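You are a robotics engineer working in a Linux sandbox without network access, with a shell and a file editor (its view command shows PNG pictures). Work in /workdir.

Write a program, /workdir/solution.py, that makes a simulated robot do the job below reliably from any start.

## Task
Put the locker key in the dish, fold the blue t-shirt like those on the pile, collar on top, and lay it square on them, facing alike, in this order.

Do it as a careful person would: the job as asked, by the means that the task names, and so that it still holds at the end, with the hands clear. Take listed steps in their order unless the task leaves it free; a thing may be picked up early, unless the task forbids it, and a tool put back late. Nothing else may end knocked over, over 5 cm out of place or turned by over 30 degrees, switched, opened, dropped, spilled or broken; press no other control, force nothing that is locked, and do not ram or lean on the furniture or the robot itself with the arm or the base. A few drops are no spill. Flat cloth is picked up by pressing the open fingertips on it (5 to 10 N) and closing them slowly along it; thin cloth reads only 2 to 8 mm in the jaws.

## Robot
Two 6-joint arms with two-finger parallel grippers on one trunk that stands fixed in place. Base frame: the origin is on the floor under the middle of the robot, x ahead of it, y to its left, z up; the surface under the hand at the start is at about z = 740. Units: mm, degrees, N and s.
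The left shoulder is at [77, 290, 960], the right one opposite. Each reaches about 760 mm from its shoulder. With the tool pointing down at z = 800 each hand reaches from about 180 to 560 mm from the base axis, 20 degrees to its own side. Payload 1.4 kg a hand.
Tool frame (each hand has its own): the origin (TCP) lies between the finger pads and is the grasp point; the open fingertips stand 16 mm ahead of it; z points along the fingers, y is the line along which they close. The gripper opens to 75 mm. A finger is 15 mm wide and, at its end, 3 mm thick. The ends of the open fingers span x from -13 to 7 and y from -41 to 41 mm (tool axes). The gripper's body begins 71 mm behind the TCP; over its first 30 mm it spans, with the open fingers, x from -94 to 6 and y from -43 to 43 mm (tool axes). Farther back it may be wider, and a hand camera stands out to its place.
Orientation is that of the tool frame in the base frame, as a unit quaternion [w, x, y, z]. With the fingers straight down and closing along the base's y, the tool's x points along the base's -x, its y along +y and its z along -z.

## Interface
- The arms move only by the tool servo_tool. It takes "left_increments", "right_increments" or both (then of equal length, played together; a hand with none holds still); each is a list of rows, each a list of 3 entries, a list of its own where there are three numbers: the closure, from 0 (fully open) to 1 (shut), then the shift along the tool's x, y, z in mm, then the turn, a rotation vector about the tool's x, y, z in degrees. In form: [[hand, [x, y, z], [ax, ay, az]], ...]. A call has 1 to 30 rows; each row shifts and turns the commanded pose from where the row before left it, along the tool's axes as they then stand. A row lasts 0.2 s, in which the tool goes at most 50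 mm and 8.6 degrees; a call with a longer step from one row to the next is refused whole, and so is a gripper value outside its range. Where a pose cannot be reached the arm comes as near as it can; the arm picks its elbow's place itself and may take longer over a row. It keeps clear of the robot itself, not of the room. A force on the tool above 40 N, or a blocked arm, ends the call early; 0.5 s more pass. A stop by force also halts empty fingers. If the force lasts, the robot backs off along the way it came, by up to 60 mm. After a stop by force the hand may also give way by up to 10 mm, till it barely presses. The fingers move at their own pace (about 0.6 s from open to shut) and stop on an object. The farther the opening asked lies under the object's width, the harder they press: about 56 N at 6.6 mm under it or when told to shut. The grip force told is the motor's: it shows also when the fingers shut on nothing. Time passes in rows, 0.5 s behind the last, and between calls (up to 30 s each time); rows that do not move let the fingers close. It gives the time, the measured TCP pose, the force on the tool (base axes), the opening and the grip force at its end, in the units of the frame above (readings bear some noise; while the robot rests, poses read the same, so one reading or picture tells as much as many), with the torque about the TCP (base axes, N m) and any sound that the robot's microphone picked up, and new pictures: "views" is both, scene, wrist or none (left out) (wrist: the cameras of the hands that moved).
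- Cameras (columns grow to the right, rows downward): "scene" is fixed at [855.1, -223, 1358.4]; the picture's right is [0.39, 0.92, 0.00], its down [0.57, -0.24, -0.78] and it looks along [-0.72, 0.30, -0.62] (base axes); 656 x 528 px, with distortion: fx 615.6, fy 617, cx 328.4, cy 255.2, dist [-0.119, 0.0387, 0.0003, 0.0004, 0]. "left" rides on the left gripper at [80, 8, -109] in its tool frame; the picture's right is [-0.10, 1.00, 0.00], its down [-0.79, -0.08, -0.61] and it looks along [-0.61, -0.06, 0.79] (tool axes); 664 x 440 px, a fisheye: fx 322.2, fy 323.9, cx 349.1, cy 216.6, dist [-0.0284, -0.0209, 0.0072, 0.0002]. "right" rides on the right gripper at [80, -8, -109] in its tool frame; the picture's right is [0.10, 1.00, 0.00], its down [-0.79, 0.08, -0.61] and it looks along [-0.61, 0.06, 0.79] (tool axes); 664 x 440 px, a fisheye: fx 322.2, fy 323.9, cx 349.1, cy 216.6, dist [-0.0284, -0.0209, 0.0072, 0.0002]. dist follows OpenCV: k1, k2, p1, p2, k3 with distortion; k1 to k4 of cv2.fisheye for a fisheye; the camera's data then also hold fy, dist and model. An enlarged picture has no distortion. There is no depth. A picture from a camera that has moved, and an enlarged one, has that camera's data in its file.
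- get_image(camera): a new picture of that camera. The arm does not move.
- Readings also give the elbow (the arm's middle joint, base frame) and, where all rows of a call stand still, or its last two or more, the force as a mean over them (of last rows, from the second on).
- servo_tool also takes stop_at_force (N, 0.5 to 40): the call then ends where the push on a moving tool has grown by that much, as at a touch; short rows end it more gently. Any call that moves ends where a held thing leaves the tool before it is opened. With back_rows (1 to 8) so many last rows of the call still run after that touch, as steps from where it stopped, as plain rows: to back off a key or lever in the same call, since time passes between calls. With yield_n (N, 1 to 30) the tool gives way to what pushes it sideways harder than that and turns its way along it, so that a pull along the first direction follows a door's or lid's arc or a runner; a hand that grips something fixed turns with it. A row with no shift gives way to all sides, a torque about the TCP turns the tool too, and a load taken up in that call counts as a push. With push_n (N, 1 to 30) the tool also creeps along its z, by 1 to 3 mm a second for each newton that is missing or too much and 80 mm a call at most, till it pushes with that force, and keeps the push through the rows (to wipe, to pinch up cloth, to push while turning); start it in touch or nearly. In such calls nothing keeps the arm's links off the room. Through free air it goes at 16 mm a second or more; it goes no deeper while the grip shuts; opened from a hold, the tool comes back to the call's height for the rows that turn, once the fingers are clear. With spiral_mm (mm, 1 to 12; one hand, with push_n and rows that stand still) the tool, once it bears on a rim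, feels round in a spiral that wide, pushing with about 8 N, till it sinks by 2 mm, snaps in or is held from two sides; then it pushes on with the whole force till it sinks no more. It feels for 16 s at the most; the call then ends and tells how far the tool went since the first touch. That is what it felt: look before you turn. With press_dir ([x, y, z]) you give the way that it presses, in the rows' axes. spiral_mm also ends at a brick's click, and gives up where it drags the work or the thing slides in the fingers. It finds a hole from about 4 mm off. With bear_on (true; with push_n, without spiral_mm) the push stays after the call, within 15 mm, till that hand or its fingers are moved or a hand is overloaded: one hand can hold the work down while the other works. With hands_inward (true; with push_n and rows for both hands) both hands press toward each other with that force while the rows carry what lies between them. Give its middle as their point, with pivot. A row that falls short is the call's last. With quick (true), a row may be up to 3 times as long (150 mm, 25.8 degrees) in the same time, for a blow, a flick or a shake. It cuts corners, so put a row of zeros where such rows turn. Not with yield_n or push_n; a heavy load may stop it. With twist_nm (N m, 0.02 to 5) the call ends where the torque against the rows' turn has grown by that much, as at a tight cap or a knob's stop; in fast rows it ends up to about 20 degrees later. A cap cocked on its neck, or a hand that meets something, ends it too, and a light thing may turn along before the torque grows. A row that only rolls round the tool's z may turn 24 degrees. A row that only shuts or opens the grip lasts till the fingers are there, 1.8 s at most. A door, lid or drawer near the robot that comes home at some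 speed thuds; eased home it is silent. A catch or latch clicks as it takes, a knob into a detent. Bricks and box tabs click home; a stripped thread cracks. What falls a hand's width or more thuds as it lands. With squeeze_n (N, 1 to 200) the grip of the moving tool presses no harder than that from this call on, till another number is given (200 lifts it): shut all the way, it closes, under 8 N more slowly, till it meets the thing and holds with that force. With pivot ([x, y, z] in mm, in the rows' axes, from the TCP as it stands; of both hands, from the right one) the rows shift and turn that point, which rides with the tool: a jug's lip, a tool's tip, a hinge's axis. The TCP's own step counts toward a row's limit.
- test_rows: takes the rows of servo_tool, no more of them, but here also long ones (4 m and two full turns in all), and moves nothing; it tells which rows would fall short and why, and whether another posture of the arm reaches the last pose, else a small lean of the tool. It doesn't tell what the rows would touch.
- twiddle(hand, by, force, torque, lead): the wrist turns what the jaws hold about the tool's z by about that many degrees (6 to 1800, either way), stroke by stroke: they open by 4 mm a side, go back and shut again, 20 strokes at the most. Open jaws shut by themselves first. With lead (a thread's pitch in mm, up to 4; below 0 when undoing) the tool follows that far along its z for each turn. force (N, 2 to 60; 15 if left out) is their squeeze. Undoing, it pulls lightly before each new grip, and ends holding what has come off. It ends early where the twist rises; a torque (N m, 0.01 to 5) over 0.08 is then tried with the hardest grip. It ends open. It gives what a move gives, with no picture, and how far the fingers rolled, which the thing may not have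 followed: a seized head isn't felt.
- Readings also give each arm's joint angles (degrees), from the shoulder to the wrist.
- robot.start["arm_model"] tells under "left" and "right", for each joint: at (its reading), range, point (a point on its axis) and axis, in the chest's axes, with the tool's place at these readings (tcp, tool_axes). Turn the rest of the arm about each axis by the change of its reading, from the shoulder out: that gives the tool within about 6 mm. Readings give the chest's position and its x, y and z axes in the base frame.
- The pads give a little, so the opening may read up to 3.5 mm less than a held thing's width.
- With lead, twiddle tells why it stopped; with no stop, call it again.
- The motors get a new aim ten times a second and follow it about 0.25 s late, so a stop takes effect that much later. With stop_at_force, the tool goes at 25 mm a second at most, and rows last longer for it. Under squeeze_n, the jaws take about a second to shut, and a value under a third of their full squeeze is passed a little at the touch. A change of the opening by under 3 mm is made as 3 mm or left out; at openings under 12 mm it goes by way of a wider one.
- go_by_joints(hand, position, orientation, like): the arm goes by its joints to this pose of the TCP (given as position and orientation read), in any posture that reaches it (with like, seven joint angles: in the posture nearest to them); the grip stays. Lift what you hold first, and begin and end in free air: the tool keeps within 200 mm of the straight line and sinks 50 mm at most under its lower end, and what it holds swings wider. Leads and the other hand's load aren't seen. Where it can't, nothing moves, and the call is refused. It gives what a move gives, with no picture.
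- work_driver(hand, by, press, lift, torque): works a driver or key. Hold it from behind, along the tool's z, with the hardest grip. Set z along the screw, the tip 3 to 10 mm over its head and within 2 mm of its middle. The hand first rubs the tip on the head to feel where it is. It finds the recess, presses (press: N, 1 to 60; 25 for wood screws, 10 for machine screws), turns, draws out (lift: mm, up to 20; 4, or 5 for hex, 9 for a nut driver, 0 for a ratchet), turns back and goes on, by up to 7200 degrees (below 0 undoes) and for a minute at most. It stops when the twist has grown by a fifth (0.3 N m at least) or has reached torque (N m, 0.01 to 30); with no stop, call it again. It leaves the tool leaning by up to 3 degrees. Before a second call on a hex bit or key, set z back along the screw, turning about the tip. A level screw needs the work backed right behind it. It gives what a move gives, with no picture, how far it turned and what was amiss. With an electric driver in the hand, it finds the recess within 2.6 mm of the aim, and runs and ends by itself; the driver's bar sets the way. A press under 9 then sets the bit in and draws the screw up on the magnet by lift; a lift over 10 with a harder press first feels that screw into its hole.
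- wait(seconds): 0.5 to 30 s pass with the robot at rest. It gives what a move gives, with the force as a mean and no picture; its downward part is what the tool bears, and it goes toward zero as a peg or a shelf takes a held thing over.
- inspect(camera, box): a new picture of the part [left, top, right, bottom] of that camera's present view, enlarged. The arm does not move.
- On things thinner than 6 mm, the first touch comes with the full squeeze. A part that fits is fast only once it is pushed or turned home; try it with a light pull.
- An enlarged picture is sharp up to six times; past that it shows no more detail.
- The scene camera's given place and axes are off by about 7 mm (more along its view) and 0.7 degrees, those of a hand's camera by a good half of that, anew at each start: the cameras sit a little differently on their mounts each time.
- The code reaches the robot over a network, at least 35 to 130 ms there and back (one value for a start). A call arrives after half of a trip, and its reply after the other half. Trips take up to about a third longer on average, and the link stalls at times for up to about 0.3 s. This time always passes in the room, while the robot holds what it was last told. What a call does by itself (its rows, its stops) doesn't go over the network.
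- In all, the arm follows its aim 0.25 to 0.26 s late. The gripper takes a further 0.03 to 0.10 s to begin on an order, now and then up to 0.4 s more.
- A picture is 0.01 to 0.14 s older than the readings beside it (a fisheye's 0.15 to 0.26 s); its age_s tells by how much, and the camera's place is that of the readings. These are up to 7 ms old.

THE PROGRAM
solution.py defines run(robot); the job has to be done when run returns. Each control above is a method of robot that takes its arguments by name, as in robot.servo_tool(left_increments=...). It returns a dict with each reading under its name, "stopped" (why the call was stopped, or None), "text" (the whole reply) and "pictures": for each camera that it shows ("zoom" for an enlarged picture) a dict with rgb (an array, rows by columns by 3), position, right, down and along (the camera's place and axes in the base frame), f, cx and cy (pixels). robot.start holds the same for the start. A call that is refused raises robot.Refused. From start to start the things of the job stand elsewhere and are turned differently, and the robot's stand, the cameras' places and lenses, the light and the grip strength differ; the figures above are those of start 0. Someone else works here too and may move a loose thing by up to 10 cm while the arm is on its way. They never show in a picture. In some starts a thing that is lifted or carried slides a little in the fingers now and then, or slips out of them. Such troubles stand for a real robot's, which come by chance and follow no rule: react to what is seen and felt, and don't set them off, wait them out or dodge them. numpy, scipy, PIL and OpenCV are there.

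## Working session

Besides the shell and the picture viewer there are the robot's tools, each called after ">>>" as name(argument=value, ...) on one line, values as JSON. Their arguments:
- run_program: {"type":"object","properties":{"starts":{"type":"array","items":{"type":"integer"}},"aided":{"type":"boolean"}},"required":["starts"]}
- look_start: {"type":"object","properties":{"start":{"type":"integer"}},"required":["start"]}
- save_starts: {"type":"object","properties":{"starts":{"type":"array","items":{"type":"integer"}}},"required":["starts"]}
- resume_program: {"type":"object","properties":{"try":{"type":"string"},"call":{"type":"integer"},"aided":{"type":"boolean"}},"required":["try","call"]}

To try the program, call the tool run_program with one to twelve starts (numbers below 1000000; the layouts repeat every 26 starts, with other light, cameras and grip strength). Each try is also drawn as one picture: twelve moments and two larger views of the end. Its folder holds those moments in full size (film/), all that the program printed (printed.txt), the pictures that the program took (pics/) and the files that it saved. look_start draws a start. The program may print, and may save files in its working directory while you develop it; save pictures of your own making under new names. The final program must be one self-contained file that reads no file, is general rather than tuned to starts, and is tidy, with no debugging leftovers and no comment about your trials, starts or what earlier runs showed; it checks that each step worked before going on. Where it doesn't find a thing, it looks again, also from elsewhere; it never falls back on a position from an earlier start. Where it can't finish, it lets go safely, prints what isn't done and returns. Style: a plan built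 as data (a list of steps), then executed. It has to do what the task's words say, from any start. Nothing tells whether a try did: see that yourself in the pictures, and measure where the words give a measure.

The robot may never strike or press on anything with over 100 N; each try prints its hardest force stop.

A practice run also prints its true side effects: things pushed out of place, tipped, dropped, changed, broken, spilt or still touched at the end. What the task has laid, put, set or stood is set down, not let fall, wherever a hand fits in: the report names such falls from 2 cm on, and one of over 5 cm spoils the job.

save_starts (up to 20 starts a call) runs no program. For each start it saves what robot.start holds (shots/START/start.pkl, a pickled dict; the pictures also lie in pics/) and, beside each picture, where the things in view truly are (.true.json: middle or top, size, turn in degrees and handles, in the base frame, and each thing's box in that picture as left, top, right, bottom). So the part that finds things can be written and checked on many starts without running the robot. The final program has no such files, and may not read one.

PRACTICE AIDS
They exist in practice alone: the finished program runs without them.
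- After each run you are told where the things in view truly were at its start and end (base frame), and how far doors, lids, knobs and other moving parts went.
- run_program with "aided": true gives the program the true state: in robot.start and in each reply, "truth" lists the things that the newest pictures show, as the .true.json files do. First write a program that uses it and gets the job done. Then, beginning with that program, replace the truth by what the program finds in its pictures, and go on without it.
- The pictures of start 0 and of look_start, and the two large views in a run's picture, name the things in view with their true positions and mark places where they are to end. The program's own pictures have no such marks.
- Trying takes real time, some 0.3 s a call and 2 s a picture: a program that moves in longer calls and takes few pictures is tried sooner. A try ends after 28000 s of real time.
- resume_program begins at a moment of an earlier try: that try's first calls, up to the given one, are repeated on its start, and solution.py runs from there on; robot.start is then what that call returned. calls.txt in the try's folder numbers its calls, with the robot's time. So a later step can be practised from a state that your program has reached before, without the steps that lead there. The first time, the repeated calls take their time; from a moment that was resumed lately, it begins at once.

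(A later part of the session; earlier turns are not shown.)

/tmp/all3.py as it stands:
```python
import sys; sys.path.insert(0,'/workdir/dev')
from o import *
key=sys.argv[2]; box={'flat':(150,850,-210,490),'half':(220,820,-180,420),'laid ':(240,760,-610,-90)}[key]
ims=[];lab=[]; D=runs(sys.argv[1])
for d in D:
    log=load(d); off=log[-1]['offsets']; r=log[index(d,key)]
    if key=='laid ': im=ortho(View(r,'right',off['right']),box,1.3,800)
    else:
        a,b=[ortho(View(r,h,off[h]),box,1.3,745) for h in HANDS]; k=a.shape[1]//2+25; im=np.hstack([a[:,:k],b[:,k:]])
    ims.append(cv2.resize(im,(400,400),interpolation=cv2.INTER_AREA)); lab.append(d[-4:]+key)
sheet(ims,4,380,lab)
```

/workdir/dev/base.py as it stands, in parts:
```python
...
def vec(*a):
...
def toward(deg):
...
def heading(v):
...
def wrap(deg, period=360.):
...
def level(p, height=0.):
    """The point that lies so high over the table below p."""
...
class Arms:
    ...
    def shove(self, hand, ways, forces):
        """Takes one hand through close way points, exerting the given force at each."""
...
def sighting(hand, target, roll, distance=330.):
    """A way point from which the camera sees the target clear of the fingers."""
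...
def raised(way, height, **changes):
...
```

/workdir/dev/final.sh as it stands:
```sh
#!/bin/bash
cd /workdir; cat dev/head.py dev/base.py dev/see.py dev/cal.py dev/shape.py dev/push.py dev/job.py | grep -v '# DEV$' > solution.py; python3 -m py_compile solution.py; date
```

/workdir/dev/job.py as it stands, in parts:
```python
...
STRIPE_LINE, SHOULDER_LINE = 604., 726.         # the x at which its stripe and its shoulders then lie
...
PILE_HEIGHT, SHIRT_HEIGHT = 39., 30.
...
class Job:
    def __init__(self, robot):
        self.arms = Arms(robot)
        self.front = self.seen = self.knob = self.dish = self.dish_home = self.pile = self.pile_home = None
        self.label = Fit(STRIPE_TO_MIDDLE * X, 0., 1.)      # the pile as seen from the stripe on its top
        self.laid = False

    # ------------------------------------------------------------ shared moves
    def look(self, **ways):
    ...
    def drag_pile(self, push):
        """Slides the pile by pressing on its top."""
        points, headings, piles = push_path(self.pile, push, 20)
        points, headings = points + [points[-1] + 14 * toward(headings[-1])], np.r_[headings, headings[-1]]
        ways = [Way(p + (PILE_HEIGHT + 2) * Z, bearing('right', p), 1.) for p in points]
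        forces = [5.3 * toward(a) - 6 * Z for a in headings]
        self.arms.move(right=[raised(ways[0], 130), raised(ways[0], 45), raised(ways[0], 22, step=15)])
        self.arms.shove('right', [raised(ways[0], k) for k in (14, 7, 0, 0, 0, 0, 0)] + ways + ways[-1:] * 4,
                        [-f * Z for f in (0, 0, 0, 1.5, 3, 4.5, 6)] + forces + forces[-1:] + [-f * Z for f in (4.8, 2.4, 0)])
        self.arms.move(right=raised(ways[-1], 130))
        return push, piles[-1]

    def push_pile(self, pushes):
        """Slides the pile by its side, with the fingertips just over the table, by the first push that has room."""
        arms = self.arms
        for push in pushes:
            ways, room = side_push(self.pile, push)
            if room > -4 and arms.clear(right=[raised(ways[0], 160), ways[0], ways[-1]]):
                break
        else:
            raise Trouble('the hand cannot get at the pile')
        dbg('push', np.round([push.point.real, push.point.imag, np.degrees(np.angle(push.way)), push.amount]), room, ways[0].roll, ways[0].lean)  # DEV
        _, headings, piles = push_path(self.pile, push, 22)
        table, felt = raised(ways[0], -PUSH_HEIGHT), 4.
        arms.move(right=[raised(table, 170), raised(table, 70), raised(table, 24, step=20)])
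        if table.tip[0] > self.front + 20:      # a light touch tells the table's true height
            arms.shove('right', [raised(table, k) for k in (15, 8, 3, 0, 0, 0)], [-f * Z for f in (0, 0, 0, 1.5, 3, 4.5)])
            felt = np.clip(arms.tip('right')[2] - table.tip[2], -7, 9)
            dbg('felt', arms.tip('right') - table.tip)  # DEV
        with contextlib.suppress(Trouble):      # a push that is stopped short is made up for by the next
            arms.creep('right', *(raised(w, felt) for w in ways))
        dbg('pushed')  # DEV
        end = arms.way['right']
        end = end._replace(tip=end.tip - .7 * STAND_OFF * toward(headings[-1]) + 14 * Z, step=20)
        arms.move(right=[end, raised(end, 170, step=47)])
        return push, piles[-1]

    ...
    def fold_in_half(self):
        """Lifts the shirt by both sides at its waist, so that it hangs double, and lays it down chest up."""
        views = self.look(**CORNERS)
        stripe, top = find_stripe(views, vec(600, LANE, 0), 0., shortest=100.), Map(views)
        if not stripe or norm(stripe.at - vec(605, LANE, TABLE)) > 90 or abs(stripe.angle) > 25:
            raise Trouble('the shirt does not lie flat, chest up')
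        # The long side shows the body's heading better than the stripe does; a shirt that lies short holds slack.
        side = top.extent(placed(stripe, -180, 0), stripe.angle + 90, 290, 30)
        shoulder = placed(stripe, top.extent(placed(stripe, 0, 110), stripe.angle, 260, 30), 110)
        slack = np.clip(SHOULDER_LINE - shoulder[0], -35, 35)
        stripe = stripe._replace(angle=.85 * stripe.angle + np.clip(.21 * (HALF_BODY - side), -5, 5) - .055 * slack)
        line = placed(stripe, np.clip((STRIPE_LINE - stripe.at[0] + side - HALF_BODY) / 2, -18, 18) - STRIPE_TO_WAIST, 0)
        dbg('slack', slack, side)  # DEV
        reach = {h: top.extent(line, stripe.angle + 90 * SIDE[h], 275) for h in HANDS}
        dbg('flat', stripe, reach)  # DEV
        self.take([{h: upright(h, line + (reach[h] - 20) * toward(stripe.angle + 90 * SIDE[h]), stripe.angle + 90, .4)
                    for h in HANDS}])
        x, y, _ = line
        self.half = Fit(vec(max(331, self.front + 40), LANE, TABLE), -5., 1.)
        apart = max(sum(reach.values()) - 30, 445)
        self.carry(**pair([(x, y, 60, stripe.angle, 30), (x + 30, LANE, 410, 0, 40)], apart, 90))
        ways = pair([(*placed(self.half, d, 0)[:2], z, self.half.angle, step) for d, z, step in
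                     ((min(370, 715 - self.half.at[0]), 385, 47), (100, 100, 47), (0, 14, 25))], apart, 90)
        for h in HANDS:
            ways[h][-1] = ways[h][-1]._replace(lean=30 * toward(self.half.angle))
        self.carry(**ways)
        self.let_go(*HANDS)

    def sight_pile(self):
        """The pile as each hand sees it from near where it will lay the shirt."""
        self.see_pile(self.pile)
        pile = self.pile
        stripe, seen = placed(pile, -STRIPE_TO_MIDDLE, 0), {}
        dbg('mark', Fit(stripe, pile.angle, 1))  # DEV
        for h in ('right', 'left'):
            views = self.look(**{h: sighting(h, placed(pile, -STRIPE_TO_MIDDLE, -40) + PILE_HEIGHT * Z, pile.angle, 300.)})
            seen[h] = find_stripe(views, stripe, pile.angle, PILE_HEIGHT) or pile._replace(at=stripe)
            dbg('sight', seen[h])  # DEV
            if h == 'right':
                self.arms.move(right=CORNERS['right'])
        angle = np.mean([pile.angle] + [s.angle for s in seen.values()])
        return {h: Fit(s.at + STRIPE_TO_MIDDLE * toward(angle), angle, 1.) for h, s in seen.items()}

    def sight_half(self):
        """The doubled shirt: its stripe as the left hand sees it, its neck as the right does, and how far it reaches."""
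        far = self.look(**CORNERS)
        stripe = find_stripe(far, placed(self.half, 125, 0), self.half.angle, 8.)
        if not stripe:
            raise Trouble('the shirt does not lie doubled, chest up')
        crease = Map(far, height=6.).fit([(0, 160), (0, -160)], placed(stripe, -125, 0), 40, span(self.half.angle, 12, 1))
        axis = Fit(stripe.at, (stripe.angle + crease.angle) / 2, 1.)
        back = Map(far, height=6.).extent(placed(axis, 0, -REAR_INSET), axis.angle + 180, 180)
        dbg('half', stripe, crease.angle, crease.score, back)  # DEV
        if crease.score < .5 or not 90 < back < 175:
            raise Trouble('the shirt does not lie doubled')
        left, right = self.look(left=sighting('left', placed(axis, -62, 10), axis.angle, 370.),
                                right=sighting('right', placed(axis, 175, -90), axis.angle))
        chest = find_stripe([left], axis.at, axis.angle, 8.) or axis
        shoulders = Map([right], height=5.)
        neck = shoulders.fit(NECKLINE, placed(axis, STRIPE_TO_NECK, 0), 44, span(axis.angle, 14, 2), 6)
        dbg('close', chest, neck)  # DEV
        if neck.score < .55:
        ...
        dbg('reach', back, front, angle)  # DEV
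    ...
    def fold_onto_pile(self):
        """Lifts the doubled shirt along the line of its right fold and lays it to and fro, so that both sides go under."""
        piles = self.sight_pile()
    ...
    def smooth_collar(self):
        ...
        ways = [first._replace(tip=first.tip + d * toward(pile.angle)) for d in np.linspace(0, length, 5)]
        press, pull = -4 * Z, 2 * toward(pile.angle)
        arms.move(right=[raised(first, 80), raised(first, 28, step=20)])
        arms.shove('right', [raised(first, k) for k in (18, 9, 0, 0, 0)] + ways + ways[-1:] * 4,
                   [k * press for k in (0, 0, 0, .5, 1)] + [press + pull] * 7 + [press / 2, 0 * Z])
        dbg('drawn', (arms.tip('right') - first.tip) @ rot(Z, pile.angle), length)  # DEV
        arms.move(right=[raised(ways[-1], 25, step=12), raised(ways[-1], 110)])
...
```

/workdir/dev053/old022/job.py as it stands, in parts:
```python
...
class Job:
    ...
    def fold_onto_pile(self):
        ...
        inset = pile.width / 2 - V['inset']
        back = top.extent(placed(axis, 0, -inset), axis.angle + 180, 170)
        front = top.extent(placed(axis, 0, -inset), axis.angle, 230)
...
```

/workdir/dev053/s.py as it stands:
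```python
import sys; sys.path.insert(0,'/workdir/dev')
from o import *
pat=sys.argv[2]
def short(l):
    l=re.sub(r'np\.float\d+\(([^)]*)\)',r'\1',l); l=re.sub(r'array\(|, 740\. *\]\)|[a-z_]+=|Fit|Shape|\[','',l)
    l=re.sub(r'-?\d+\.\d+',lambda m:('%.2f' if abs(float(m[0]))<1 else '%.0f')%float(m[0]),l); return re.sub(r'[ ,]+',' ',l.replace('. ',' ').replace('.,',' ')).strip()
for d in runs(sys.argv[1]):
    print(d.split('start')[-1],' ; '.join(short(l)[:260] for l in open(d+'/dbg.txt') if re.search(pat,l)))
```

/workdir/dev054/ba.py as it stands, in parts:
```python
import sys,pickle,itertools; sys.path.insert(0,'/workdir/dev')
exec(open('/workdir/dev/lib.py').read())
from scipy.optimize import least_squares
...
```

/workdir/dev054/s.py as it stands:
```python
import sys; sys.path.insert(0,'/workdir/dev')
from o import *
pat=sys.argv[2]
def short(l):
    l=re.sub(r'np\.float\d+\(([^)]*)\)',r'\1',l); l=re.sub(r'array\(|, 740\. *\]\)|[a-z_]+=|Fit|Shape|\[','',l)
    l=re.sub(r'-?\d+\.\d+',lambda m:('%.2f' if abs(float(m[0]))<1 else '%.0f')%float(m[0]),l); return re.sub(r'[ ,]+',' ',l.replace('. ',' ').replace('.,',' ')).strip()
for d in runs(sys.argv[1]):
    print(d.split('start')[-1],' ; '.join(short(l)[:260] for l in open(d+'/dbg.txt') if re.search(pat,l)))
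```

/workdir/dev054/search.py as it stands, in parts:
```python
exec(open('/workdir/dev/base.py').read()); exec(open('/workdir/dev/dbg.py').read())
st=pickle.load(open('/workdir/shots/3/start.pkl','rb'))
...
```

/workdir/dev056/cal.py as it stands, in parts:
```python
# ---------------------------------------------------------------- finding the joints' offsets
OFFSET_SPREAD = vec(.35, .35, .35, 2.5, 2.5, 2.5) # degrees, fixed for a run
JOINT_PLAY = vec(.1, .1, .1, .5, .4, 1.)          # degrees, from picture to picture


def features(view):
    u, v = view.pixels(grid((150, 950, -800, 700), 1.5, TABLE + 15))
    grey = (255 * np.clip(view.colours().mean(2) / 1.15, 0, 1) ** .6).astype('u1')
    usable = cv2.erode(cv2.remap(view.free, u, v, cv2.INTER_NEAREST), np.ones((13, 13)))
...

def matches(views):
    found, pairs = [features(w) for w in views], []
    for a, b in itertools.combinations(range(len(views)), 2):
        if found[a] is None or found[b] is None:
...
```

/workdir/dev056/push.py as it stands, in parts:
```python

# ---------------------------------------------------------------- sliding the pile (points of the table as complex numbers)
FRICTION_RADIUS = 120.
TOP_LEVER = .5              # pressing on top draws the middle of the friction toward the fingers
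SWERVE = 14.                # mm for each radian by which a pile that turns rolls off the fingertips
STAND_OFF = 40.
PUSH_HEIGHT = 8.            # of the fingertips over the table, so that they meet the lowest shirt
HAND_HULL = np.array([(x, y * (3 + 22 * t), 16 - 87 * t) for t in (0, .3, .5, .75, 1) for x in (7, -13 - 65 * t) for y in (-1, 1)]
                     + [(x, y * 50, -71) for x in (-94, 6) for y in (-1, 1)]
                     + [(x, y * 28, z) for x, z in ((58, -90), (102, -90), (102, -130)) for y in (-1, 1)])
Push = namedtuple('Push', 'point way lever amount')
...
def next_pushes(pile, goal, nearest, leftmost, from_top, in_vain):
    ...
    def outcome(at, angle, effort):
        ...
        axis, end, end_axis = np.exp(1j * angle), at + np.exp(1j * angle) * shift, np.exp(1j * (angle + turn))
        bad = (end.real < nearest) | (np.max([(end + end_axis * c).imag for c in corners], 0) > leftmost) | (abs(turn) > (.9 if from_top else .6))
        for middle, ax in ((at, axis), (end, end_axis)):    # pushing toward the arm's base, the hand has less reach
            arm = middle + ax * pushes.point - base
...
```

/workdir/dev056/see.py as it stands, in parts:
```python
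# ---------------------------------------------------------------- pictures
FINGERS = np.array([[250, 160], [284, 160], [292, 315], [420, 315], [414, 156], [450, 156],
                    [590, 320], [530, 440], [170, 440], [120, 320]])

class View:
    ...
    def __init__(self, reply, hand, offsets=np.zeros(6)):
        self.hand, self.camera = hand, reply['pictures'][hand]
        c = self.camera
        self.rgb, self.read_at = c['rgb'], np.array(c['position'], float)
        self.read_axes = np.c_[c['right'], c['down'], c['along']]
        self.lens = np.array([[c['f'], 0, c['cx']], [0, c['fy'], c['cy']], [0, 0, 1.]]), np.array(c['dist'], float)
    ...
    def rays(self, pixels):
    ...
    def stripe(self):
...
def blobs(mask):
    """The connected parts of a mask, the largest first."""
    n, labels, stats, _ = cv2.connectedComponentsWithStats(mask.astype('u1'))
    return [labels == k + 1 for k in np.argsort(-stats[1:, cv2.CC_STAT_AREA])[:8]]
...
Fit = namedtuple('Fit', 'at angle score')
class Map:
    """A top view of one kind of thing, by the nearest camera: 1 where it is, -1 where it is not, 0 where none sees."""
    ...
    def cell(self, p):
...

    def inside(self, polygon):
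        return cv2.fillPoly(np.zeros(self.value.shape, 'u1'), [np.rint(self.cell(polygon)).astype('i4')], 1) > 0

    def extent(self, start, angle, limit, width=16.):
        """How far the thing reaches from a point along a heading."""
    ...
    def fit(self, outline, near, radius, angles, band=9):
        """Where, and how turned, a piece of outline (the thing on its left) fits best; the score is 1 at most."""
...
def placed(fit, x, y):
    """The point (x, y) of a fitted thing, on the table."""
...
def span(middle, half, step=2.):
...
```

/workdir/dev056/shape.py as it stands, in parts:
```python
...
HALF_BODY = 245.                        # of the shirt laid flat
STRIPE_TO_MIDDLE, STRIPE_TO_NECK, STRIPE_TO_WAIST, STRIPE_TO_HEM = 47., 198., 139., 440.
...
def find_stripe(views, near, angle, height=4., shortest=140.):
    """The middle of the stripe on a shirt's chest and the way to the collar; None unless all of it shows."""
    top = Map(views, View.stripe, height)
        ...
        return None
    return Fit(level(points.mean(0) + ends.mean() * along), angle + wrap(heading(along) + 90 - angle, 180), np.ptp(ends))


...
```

```bash
cd /workdir; python3 - <<'E'
def edit(f,*pairs):
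    p='/workdir/dev/'+f; s=open(p).read()
    for a,b in pairs:
        assert s.count(a)==1,(f,s.count(a),a)
        s=s.replace(a,b)
    open(p,'w').write(s)
edit('see.py',
("""        self.hand, self.camera = hand, reply['pictures'][hand]
        c = self.camera
        self.rgb, self.read_at = c['rgb'], np.array(c['position'], float)
""","""        c = reply['pictures'][hand]
        self.hand, self.rgb, self.read_at = hand, c['rgb'], np.array(c['position'], float)
"""),
("    n, labels, stats, _ =","    _, labels, stats, _ ="),
("""    def inside(self, polygon):
        return cv2.fillPoly(np.zeros(self.value.shape, 'u1'), [np.rint(self.cell(polygon)).astype('i4')], 1) > 0

""",""),
("""FINGERS = np.array([[250, 160], [284, 160], [292, 315], [420, 315], [414, 156], [450, 156],
""","""FINGERS = np.array([[250, 160], [284, 160], [292, 315], [420, 315], [414, 156], [450, 156],    # in the hand's picture
"""))
edit('cal.py',("""OFFSET_SPREAD = vec(.35, .35, .35, 2.5, 2.5, 2.5) # degrees, fixed for a run
JOINT_PLAY = vec(.1, .1, .1, .5, .4, 1.)          # degrees, from picture to picture
""","""OFFSET_SPREAD = vec(.35, .35, .35, 2.5, 2.5, 2.5)   # by which the joints' readings are off all the time
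JOINT_PLAY = vec(.1, .1, .1, .5, .4, 1.)            # and from picture to picture
"""),
("def features(view):\n",'def features(view):\n    """Marks in the top view of a picture: their places, descriptions and rays."""\n'),
("def matches(views):\n",'def matches(views):\n    """For each mark that two pictures share: the numbers of the pictures and its ray in each."""\n'))
edit('shape.py',
("""    return Fit(level(points.mean(0) + ends.mean() * along), angle + wrap(heading(along) + 90 - angle, 180), np.ptp(ends))
""","""    middle = level(points.mean(0) + ends.mean() * along)
    return Fit(middle, angle + wrap(heading(along) + 90 - angle, 180), np.ptp(ends))
"""),
('''    """The middle of the stripe on a shirt's chest and the way to the collar; None unless all of it shows."""''',
 '''    """The middle of the stripe on a shirt's chest, the way to the collar and, as its score, its length; or None."""'''))
edit('push.py',
("""# ---------------------------------------------------------------- sliding the pile (points of the table as complex numbers)
FRICTION_RADIUS = 120.
""","""# ---------------------------------------------------------------- sliding the pile (points as complex numbers)
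FRICTION_RADIUS = 120.      # of the pile on the table
"""),
("STAND_OFF = 40.\n","STAND_OFF = 40.             # from the pile, where the fingers come down for a push\n"),
("""HAND_HULL = np.array([(x, y * (3 + 22 * t), 16 - 87 * t) for t in (0, .3, .5, .75, 1) for x in (7, -13 - 65 * t) for y in (-1, 1)]
""","""HAND_HULL = np.array([(x, y * (3 + 22 * t), 16 - 87 * t)
                      for t in (0, .3, .5, .75, 1) for x in (7, -13 - 65 * t) for y in (-1, 1)]
"""),
("""        bad = (end.real < nearest) | (np.max([(end + end_axis * c).imag for c in corners], 0) > leftmost) | (abs(turn) > (.9 if from_top else .6))
""","""        bad = (end.real < nearest) | (abs(turn) > (.9 if from_top else .6)) \\
            | (np.max([(end + end_axis * c).imag for c in corners], 0) > leftmost)
"""))
edit('job.py',
("""        self.arms.shove('right', [raised(ways[0], k) for k in (14, 7, 0, 0, 0, 0, 0)] + ways + ways[-1:] * 4,
                        [-f * Z for f in (0, 0, 0, 1.5, 3, 4.5, 6)] + forces + forces[-1:] + [-f * Z for f in (4.8, 2.4, 0)])
""","""        self.arms.shove('right', [raised(ways[0], k) for k in (14, 7, 0, 0, 0, 0, 0)] + ways + ways[-1:] * 4,
                        downward(0, 0, 0, 1.5, 3, 4.5, 6) + forces + forces[-1:] + downward(4.8, 2.4, 0))
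"""),
("[-f * Z for f in (0, 0, 0, 1.5, 3, 4.5)])","downward(0, 0, 0, 1.5, 3, 4.5))"),
("""        line = placed(stripe, np.clip((STRIPE_LINE - stripe.at[0] + side - HALF_BODY) / 2, -18, 18) - STRIPE_TO_WAIST, 0)
""","""        shift = np.clip((STRIPE_LINE - stripe.at[0] + side - HALF_BODY) / 2, -18, 18)
        line = placed(stripe, shift - STRIPE_TO_WAIST, 0)
"""),
("""        for h in ('right', 'left'):
            views = self.look(**{h: sighting(h, placed(pile, -STRIPE_TO_MIDDLE, -40) + PILE_HEIGHT * Z, pile.angle, 300.)})
""","""        target = placed(pile, -STRIPE_TO_MIDDLE, -40) + PILE_HEIGHT * Z
        for h in ('right', 'left'):
            views = self.look(**{h: sighting(h, target, pile.angle, 300.)})
"""),
('''"""The doubled shirt: its stripe as the left hand sees it, its neck as the right does, and how far it reaches."""''',
 '''"""The doubled shirt's stripe and neck, how far it reaches behind and ahead of the stripe, and its skew."""'''),
("""        crease = Map(far, height=6.).fit([(0, 160), (0, -160)], placed(stripe, -125, 0), 40, span(self.half.angle, 12, 1))
""","""        top = Map(far, height=6.)
        crease = top.fit([(0, 160), (0, -160)], placed(stripe, -125, 0), 40, span(self.half.angle, 12, 1))
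"""),
("back = Map(far, height=6.).extent(","back = top.extent("),
('''"""Lifts the doubled shirt along the line of its right fold and lays it to and fro, so that both sides go under."""''',
 '''"""Lifts the doubled shirt along the line of its right fold and lays it so that both sides go under."""'''),
("""        press, pull = -4 * Z, 2 * toward(pile.angle)
""",""),
("""                   [k * press for k in (0, 0, 0, .5, 1)] + [press + pull] * 7 + [press / 2, 0 * Z])
""","""                   downward(0, 0, 0, 2, 4) + [2 * toward(pile.angle) - 4 * Z] * 7 + downward(2, 0))
"""),
("""        self.front = self.seen = self.knob = self.dish = self.dish_home = self.pile = self.pile_home = None
""","""        self.front = None                                   # the x of the table's near edge
        self.seen = []                                      # the newest pictures
        self.knob = self.dish = self.dish_home = self.pile = self.pile_home = None
        self.half = None                                    # where the doubled shirt has its fold
        self.under, self.slack = None, 0.                   # the pile under the laid shirt; the slack in its chest
"""),
("""        self.laid = False

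""","""        self.laid = False                                   # whether the shirt is on the pile

"""))
s=open('/workdir/dev/base.py').read()
s+='''

def downward(*forces):
    return [-f * Z for f in forces]
'''
open('/workdir/dev/base.py','w').write(s)
E
bash dev/final.sh;  awk 'length>120{print FNR": "$0}' solution.py; bash dev/mk.sh dev/job.py dev/e9.py; python3 dev/fake.py none "0,290,(560,-440,5)"
```

```text
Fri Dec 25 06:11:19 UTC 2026
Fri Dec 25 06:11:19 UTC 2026
Done.
== 0 290 (560, -440, 5) 365.0 134
== fetch_pile drag [-126.   90.  119.]
== fetch_pile drag [111. -90. 119.]
== fetch_pile drag [-126.  150.   86.]
== pile_back push [-176. -101.  -20.   52.] 2.830894905354853 69.81099839937913 [  2.8 -19.8   0. ]
== pile_back push [-176. -101.  -20.   36.] 1.9086214352349447 -130.4516118367966 [ 16.6 -16.7   0. ]
== pile_back push [-128.  133.  -90.   21.] 5.130734703843138 84.91200997233025 [ -1.9 -13.9   0. ]
```

>>> run_program(starts=[1289,1290,1291,1292,1293,1294,1295,1296,1297,1298,1299,1313], aided=true)

```text
start 1289: the program ran to its end; ended at 418 s after 158 calls; force stops 0; side effects: none; picture: runs/057_start1289/film.png
truly, at the start (base frame, mm): locker key middle [269.0, -183.0, 748.0], turned 41.0 degrees; dish top [319.0, 377.0, 744.0], turned -122.0 degrees; blue t-shirt middle [417.0, 16.0, 755.0], its own corners (two of the hem, then the upper outer ends) [[598.0, 304.0, 742.0], [237.0, 276.0, 742.0], [322.0, 12.0, 741.0], [511.0, 31.0, 741.0]], the middle of its top edge [403.0, -71.0, 772.0], 39% lying open; dish middle [319.0, 377.0, 752.0], turned -122.0 degrees; folded blue t-shirt middle [488.0, -429.0, 769.0], turned -73.0 degrees; folded blue t-shirt middle [503.0, -432.0, 749.0], turned -75.0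 degrees
truly, at the end (base frame, mm): locker key middle [306.0, 375.0, 752.0], turned 149.0 degrees; dish top [313.0, 378.0, 744.0], turned -123.0 degrees; blue t-shirt middle [475.0, -423.0, 791.0], its own corners (two of the hem, then the upper outer ends) [[617.0, -337.0, 781.0], [599.0, -456.0, 781.0], [494.0, -394.0, 784.0], [533.0, -437.0, 780.0]], the middle of its top edge [656.0, -380.0, 781.0], 30% lying open
Done.

start 1290: the program ran to its end; ended at 403 s after 150 calls; force stops 0; side effects: none; picture: runs/057_start1290/film.png
truly, at the start (base frame, mm): locker key middle [367.0, -302.0, 748.0], turned 67.0 degrees; dish top [380.0, 266.0, 744.0], turned -117.0 degrees; blue t-shirt middle [467.0, -84.0, 755.0], its own corners (two of the hem, then the upper outer ends) [[648.0, 204.0, 742.0], [287.0, 176.0, 742.0], [372.0, -88.0, 741.0], [561.0, -69.0, 741.0]], the middle of its top edge [453.0, -171.0, 772.0], 39% lying open; dish middle [380.0, 266.0, 752.0], turned -117.0 degrees; folded blue t-shirt middle [476.0, -539.0, 769.0], turned -88.0 degrees; folded blue t-shirt middle [494.0, -545.0, 749.0], turned -91.0 degrees
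truly, at the end (base frame, mm): locker key middle [370.0, 269.0, 752.0], turned 144.0 degrees; dish top [379.0, 272.0, 744.0], turned -115.0 degrees; blue t-shirt middle [434.0, -554.0, 791.0], its own corners (two of the hem, then the upper outer ends) [[537.0, -559.0, 781.0], [569.0, -614.0, 789.0], [486.0, -536.0, 788.0], [481.0, -612.0, 780.0]], the middle of its top edge [629.0, -519.0, 781.0], 30% lying open
Done.

start 1291: the program ran to its end; ended at 325 s after 118 calls; force stops 0; side effects: none; picture: runs/057_start1291/film.png
truly, at the start (base frame, mm): locker key middle [405.0, -176.0, 748.0], turned 88.0 degrees; dish top [511.0, 437.0, 744.0], turned -70.0 degrees; blue t-shirt middle [517.0, 16.0, 755.0], its own corners (two of the hem, then the upper outer ends) [[698.0, 304.0, 742.0], [337.0, 276.0, 742.0], [422.0, 12.0, 741.0], [611.0, 31.0, 741.0]], the middle of its top edge [503.0, -71.0, 772.0], 39% lying open; dish middle [511.0, 437.0, 752.0], turned -70.0 degrees
truly, at the end (base frame, mm): locker key middle [511.0, 438.0, 752.0], turned 178.0 degrees; dish top [511.0, 443.0, 744.0], turned -70.0 degrees; blue t-shirt middle [583.0, -430.0, 790.0], its own corners (two of the hem, then the upper outer ends) [[737.0, -411.0, 781.0], [697.0, -501.0, 781.0], [626.0, -395.0, 796.0], [630.0, -466.0, 781.0]], the middle of its top edge [765.0, -455.0, 781.0], 30% lying open
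Done.

start 1292: the program ran to its end; ended at 379 s after 145 calls; force stops 0; side effects: none; picture: runs/057_start1292/film.png
truly, at the start (base frame, mm): locker key middle [302.0, -183.0, 748.0], turned 50.0 degrees; dish top [321.0, 424.0, 744.0], turned -95.0 degrees; blue t-shirt middle [467.0, 16.0, 755.0], its own corners (two of the hem, then the upper outer ends) [[648.0, 304.0, 742.0], [287.0, 276.0, 742.0], [372.0, 12.0, 741.0], [561.0, 31.0, 741.0]], the middle of its top edge [453.0, -71.0, 772.0], 39% lying open; dish middle [321.0, 424.0, 752.0], turned -95.0 degrees
truly, at the end (base frame, mm): locker key middle [322.0, 439.0, 752.0], turned 171.0 degrees; dish top [322.0, 432.0, 744.0], turned -97.0 degrees; blue t-shirt middle [534.0, -386.0, 791.0], its own corners (two of the hem, then the upper outer ends) [[693.0, -311.0, 781.0], [665.0, -408.0, 781.0], [569.0, -345.0, 784.0], [567.0, -409.0, 780.0]], the middle of its top edge [725.0, -375.0, 781.0], 30% lying open
Done.

start 1293: the program ran to its end; ended at 428 s after 166 calls; force stops 1, the hardest at 40 N; side effects: none; picture: runs/057_start1293/film.png
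truly, at the start (base frame, mm): locker key middle [304.0, -68.0, 748.0], turned 62.0 degrees; dish top [342.0, 449.0, 744.0], turned -121.0 degrees; blue t-shirt middle [467.0, 66.0, 755.0], its own corners (two of the hem, then the upper outer ends) [[648.0, 354.0, 742.0], [287.0, 326.0, 742.0], [372.0, 62.0, 741.0], [561.0, 81.0, 741.0]], the middle of its top edge [453.0, -21.0, 772.0], 39% lying open; folded blue t-shirt middle [477.0, -397.0, 769.0], turned -94.0 degrees; folded blue t-shirt middle [493.0, -411.0, 749.0], turned -97.0 degrees; dish middle [342.0, 449.0, 752.0], turned -121.0 degrees
truly, at the end (base frame, mm): locker key middle [341.0, 453.0, 752.0], turned 165.0 degrees; dish top [341.0, 455.0, 744.0], turned -120.0 degrees; blue t-shirt middle [442.0, -396.0, 789.0], its own corners (two of the hem, then the upper outer ends) [[548.0, -332.0, 781.0], [575.0, -455.0, 781.0], [477.0, -362.0, 791.0], [492.0, -405.0, 780.0]], the middle of its top edge [627.0, -374.0, 782.0], 32% lying open
Done.

start 1294: the program ran to its end; ended at 384 s after 156 calls; force stops 1, the hardest at 40 N; side effects: none; picture: runs/057_start1294/film.png
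truly, at the start (base frame, mm): locker key middle [343.0, -171.0, 748.0], turned 64.0 degrees; dish top [427.0, 377.0, 744.0], turned -120.0 degrees; blue t-shirt middle [517.0, 16.0, 755.0], its own corners (two of the hem, then the upper outer ends) [[698.0, 304.0, 742.0], [337.0, 276.0, 742.0], [422.0, 12.0, 741.0], [611.0, 31.0, 741.0]], the middle of its top edge [503.0, -71.0, 772.0], 39% lying open; dish middle [427.0, 377.0, 752.0], turned -120.0 degrees
truly, at the end (base frame, mm): locker key middle [428.0, 386.0, 752.0], turned 148.0 degrees; dish top [428.0, 383.0, 744.0], turned -117.0 degrees; blue t-shirt middle [539.0, -441.0, 792.0], its own corners (two of the hem, then the upper outer ends) [[688.0, -411.0, 781.0], [664.0, -520.0, 792.0], [593.0, -407.0, 790.0], [575.0, -484.0, 780.0]], the middle of its top edge [720.0, -419.0, 782.0], 28% lying open
Done.

start 1295: the program ran to its end; ended at 578 s after 228 calls; force stops 2, the hardest at 40 N; side effects: none; picture: runs/057_start1295/film.png
truly, at the start (base frame, mm): locker key middle [289.0, -116.0, 748.0], turned 91.0 degrees; dish top [354.0, 405.0, 744.0], turned -62.0 degrees; blue t-shirt middle [417.0, 16.0, 755.0], its own corners (two of the hem, then the upper outer ends) [[598.0, 304.0, 742.0], [237.0, 276.0, 742.0], [322.0, 12.0, 741.0], [511.0, 31.0, 741.0]], the middle of its top edge [403.0, -71.0, 772.0], 39% lying open; dish middle [354.0, 405.0, 752.0], turned -62.0 degrees
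truly, at the end (base frame, mm): locker key middle [352.0, 393.0, 752.0], turned 178.0 degrees; dish top [356.0, 403.0, 744.0], turned -60.0 degrees; blue t-shirt middle [373.0, -433.0, 792.0], its own corners (two of the hem, then the upper outer ends) [[462.0, -449.0, 793.0], [475.0, -489.0, 790.0], [437.0, -417.0, 798.0], [438.0, -467.0, 780.0]], the middle of its top edge [571.0, -446.0, 781.0], 31% lying open
Done.

start 1296: the program ran to its end; ended at 524 s after 209 calls; force stops 4, the hardest at 40 N; side effects: none; picture: runs/057_start1296/film.png
truly, at the start (base frame, mm): locker key middle [291.0, -192.0, 748.0], turned 66.0 degrees; dish top [380.0, 447.0, 744.0], turned -77.0 degrees; blue t-shirt middle [467.0, 16.0, 755.0], its own corners (two of the hem, then the upper outer ends) [[648.0, 304.0, 742.0], [287.0, 276.0, 742.0], [372.0, 12.0, 741.0], [561.0, 31.0, 741.0]], the middle of its top edge [453.0, -71.0, 772.0], 39% lying open; dish middle [380.0, 447.0, 752.0], turned -77.0 degrees; folded blue t-shirt middle [472.0, -413.0, 769.0], turned -95.0 degrees
truly, at the end (base frame, mm): locker key middle [377.0, 444.0, 752.0], turned 166.0 degrees; dish top [381.0, 449.0, 744.0], turned -78.0 degrees; blue t-shirt middle [452.0, -401.0, 792.0], its own corners (two of the hem, then the upper outer ends) [[594.0, -416.0, 781.0], [548.0, -501.0, 784.0], [483.0, -394.0, 798.0], [501.0, -462.0, 781.0]], the middle of its top edge [632.0, -430.0, 781.0], 29% lying open
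Could not put the key in the dish: the arm stopped: stopped in row 3 (left hand): the force on the tool passed its limit at 40 N (the readings are from after the stop); the commanded pose is now the measured one.
Could not put the key in the dish: the arm stopped: stopped in row 3 (left hand): the force on the tool passed its limit at 40 N (the readings are from after the stop); the commanded pose is now the measured one.
Could not bring the pile within reach of both hands: the arm stopped: stopped in row 17 (right hand): the force on the tool passed its limit at 40 N (the readings are from after the stop); the commanded pose is now the measured one.
Done.

start 1297: the program ran to its end; ended at 414 s after 161 calls; force stops 0; side effects: none; picture: runs/057_start1297/film.png
truly, at the start (base frame, mm): locker key middle [374.0, -274.0, 748.0], turned 87.0 degrees; dish top [371.0, 250.0, 744.0], turned -88.0 degrees; blue t-shirt middle [517.0, -84.0, 755.0], its own corners (two of the hem, then the upper outer ends) [[698.0, 204.0, 742.0], [337.0, 176.0, 742.0], [422.0, -88.0, 741.0], [611.0, -69.0, 741.0]], the middle of its top edge [503.0, -171.0, 772.0], 39% lying open; dish middle [371.0, 250.0, 752.0], turned -88.0 degrees
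truly, at the end (base frame, mm): locker key middle [375.0, 256.0, 752.0], turned 138.0 degrees; dish top [375.0, 255.0, 744.0], turned -91.0 degrees; blue t-shirt middle [561.0, -536.0, 792.0], its own corners (two of the hem, then the upper outer ends) [[717.0, -493.0, 781.0], [679.0, -596.0, 781.0], [590.0, -500.0, 796.0], [630.0, -567.0, 780.0]], the middle of its top edge [739.0, -533.0, 780.0], 28% lying open
Done.

start 1298: the program ran to its end; ended at 387 s after 148 calls; force stops 0; side effects: none; picture: runs/057_start1298/film.png
truly, at the start (base frame, mm): locker key middle [328.0, -306.0, 748.0], turned 100.0 degrees; dish top [479.0, 326.0, 744.0], turned -75.0 degrees; blue t-shirt middle [467.0, -84.0, 755.0], its own corners (two of the hem, then the upper outer ends) [[648.0, 204.0, 742.0], [287.0, 176.0, 742.0], [372.0, -88.0, 741.0], [561.0, -69.0, 741.0]], the middle of its top edge [453.0, -171.0, 772.0], 39% lying open; dish middle [479.0, 326.0, 752.0], turned -75.0 degrees; folded blue t-shirt middle [542.0, -533.0, 769.0], turned -82.0 degrees
truly, at the end (base frame, mm): locker key middle [477.0, 339.0, 752.0], turned -130.0 degrees; dish top [478.0, 335.0, 744.0], turned -75.0 degrees; blue t-shirt middle [525.0, -517.0, 790.0], its own corners (two of the hem, then the upper outer ends) [[656.0, -494.0, 781.0], [650.0, -590.0, 781.0], [569.0, -488.0, 789.0], [558.0, -564.0, 780.0]], the middle of its top edge [715.0, -529.0, 781.0], 30% lying open
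Done.

start 1299: the program ran to its end; ended at 461 s after 174 calls; force stops 0; side effects: none; picture: runs/057_start1299/film.png
truly, at the start (base frame, mm): locker key middle [364.0, -252.0, 748.0], turned 86.0 degrees; dish top [462.0, 310.0, 744.0], turned -61.0 degrees; blue t-shirt middle [517.0, -84.0, 755.0], its own corners (two of the hem, then the upper outer ends) [[698.0, 204.0, 742.0], [337.0, 176.0, 742.0], [422.0, -88.0, 741.0], [611.0, -69.0, 741.0]], the middle of its top edge [503.0, -171.0, 772.0], 39% lying open; dish middle [462.0, 310.0, 752.0], turned -61.0 degrees
truly, at the end (base frame, mm): locker key middle [448.0, 312.0, 752.0], turned 134.0 degrees; dish top [463.0, 314.0, 744.0], turned -59.0 degrees; blue t-shirt middle [492.0, -545.0, 791.0], its own corners (two of the hem, then the upper outer ends) [[642.0, -520.0, 781.0], [596.0, -648.0, 780.0], [558.0, -530.0, 784.0], [524.0, -575.0, 780.0]], the middle of its top edge [668.0, -602.0, 781.0], 30% lying open
Done.

start 1313: the program ran to its end; ended at 387 s after 149 calls; force stops 0; side effects: none; picture: runs/057_start1313/film.png
truly, at the start (base frame, mm): locker key middle [300.0, -273.0, 748.0], turned 57.0 degrees; dish top [384.0, 335.0, 744.0], turned -73.0 degrees; blue t-shirt middle [467.0, -34.0, 755.0], its own corners (two of the hem, then the upper outer ends) [[648.0, 254.0, 742.0], [287.0, 226.0, 742.0], [372.0, -38.0, 741.0], [561.0, -19.0, 741.0]], the middle of its top edge [453.0, -121.0, 772.0], 39% lying open; dish middle [384.0, 335.0, 752.0], turned -73.0 degrees
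truly, at the end (base frame, mm): locker key middle [386.0, 351.0, 752.0], turned 152.0 degrees; dish top [386.0, 347.0, 744.0], turned -72.0 degrees; blue t-shirt middle [525.0, -485.0, 793.0], its own corners (two of the hem, then the upper outer ends) [[626.0, -482.0, 783.0], [639.0, -539.0, 789.0], [599.0, -457.0, 787.0], [576.0, -516.0, 780.0]], the middle of its top edge [717.0, -465.0, 781.0], 30% lying open
Done.
```

```bash
cd /workdir; python3 dev/s.py 057 'TROUBLE|STOP|^gaps|^reach'; python3 dev/tr.py 057 f | grep 'laid '; python3 dev/en.py 057; python3 /tmp/all3.py 057 'laid '
```

```text
1289 gaps 3] ; gaps 3] ; gaps 5 4] ; reach 146 180 -3 ; gaps 2 6] ; gaps 3 6]
1290 gaps 3] ; gaps 3] ; gaps 5 3] ; reach 142 178 -4 ; gaps 2 3] ; gaps 6 5]
1291 gaps 3] ; gaps 3] ; gaps 3 3] ; reach 141 189 -5 ; gaps 6 8]
1292 gaps 4] ; gaps 4] ; gaps 3 3] ; reach 136 181 -3 ; gaps 4 8]
1293 gaps 3] ; gaps 3] ; gaps 3 6] ; reach 140 186 -4 ; gaps 2 6] ; gaps 8 6]
1294 gaps 4] ; gaps 4] ; gaps 3 6] ; reach 134 185 -4 ; gaps 3 8] ; gaps 6 8]
1295 gaps 4] ; gaps 3] ; gaps 3 3] ; reach 146 178 -0.83 ; gaps 2 6] ; gaps 3 6]
1296 TROUBLE the arm stopped: stopped in row 3 (left hand): the force on the tool passed its limit at 40 N (the readings are from after the stop); the commanded pose is now the measured one ; TROUBLE the arm stopped: stopped in row 3 (left hand): the force on the tool passed its limit at 40 N (the readings are from after the stop); the commanded pose is now the measured one ; gaps 4] ; gaps 4] ; TROUBLE the arm stopped: stopped in row 17 (right hand): the force on the tool passed its limit at 40 N (the readings are from after the stop); the commanded pose is now the measured one ; gaps 4 4] ; reach 132 183 -5 ; gaps 3 5]
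1297 gaps 4] ; gaps 3] ; gaps 4 4] ; reach 134 189 -6 ; gaps 2 5] ; gaps 4 5]
1298 gaps 4] ; gaps 6] ; gaps 3 6] ; reach 141 184 -4 ; gaps 2 8] ; gaps 2 8] ; gaps 6 8]
1299 gaps 3] ; gaps 3] ; gaps 3 3] ; reach 136 183 -0.84 ; gaps 2 6] ; gaps 6 6]
1313 gaps 3] ; gaps 4] ; gaps 3 4] ; reach 146 184 -6 ; gaps 2 7] ; gaps 6 7]
1289 laid -162,122 -186,-134 140,-146 172,126 | neck 173,-14,41 | top 40 hem 148,98
1290 laid -205,119 -185,-144 140,-142 155,109 | neck 161,-1,41 | top 37 hem 63,87
1291 laid -159,136 -182,-142 150,-144 157,138 | neck 170,-11,41 | top 40 hem 138,106
1292 laid -170,143 -190,-129 151,-128 150,134 | neck 170,-6,42 | top 41 hem 144,107
1293 laid -202,153 -187,-154 142,-134 127,146 | neck 149,0,42 | top 40 hem 75,87
1294 laid -172,122 -180,-131 123,-140 154,122 | neck 163,-3,43 | top 45 hem 133,96
1295 laid -185,117 -174,-165 148,-133 151,131 | neck 164,-1,41 | top 47 hem 55,71
1296 laid -174,120 -185,-139 140,-140 155,137 | neck 156,-8,41 | top 43 hem 119,88
1297 laid -151,139 -165,-133 141,-141 168,130 | neck 174,-11,41 | top 42 hem 155,109
1298 laid -175,150 -174,-140 140,-137 151,145 | neck 170,8,41 | top 44 hem 108,106
1299 laid -178,142 -182,-139 140,-147 138,142 | neck 165,-26,41 | top 45 hem 122,102
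1313 laid -192,122 -179,-127 140,-145 150,127 | neck 159,0,41 | top 61 hem 66,72
1289 end 14 170,127 -163,121 -186,-133 142,-144 | neck 174,-11,41 | top 39 lower 7,-4 -2
1290 end 14 152,105 -208,111 -184,-154 142,-146 | neck 157,-3,41 | top 35 lower 12,1 -4
1291 end 13 -157,131 -171,-147 154,-151 159,142 | neck 176,-7,41 | top 41 lower 11,-7 -4
1292 end 13 150,140 -170,141 -183,-132 159,-122 | neck 174,0,41 | top 39 lower 13,-5 -5
1293 end 13 122,150 -207,148 -182,-161 144,-132 | neck 148,4,42 | top 41 lower 10,-6 -6
1294 end 13 157,126 -169,120 -172,-131 159,-109 | neck 168,2,42 | top 43 lower 10,-10 -6
1295 end 13 -188,113 -181,-164 147,-138 147,130 | neck 161,-3,41 | top 47 lower 2,-6 0
1296 end 13 -176,120 -182,-139 137,-147 154,139 | neck 160,-5,41 | top 42 lower -1,-4 -3
1297 end 13 177,132 -144,137 -154,-136 152,-140 | neck 183,-9,40 | top 42 lower 2,-7 -5
1298 end 13 -172,147 -170,-143 145,-134 151,147 | neck 171,10,41 | top 41 lower 7,-12 -2
1299 end 13 -176,137 -177,-143 145,-149 141,139 | neck 167,-28,41 | top 44 lower 0,-2 -2
1313 end 13 150,132 -193,117 -170,-131 149,-143 | neck 163,6,41 | top 61 lower 8,-7 -4
```

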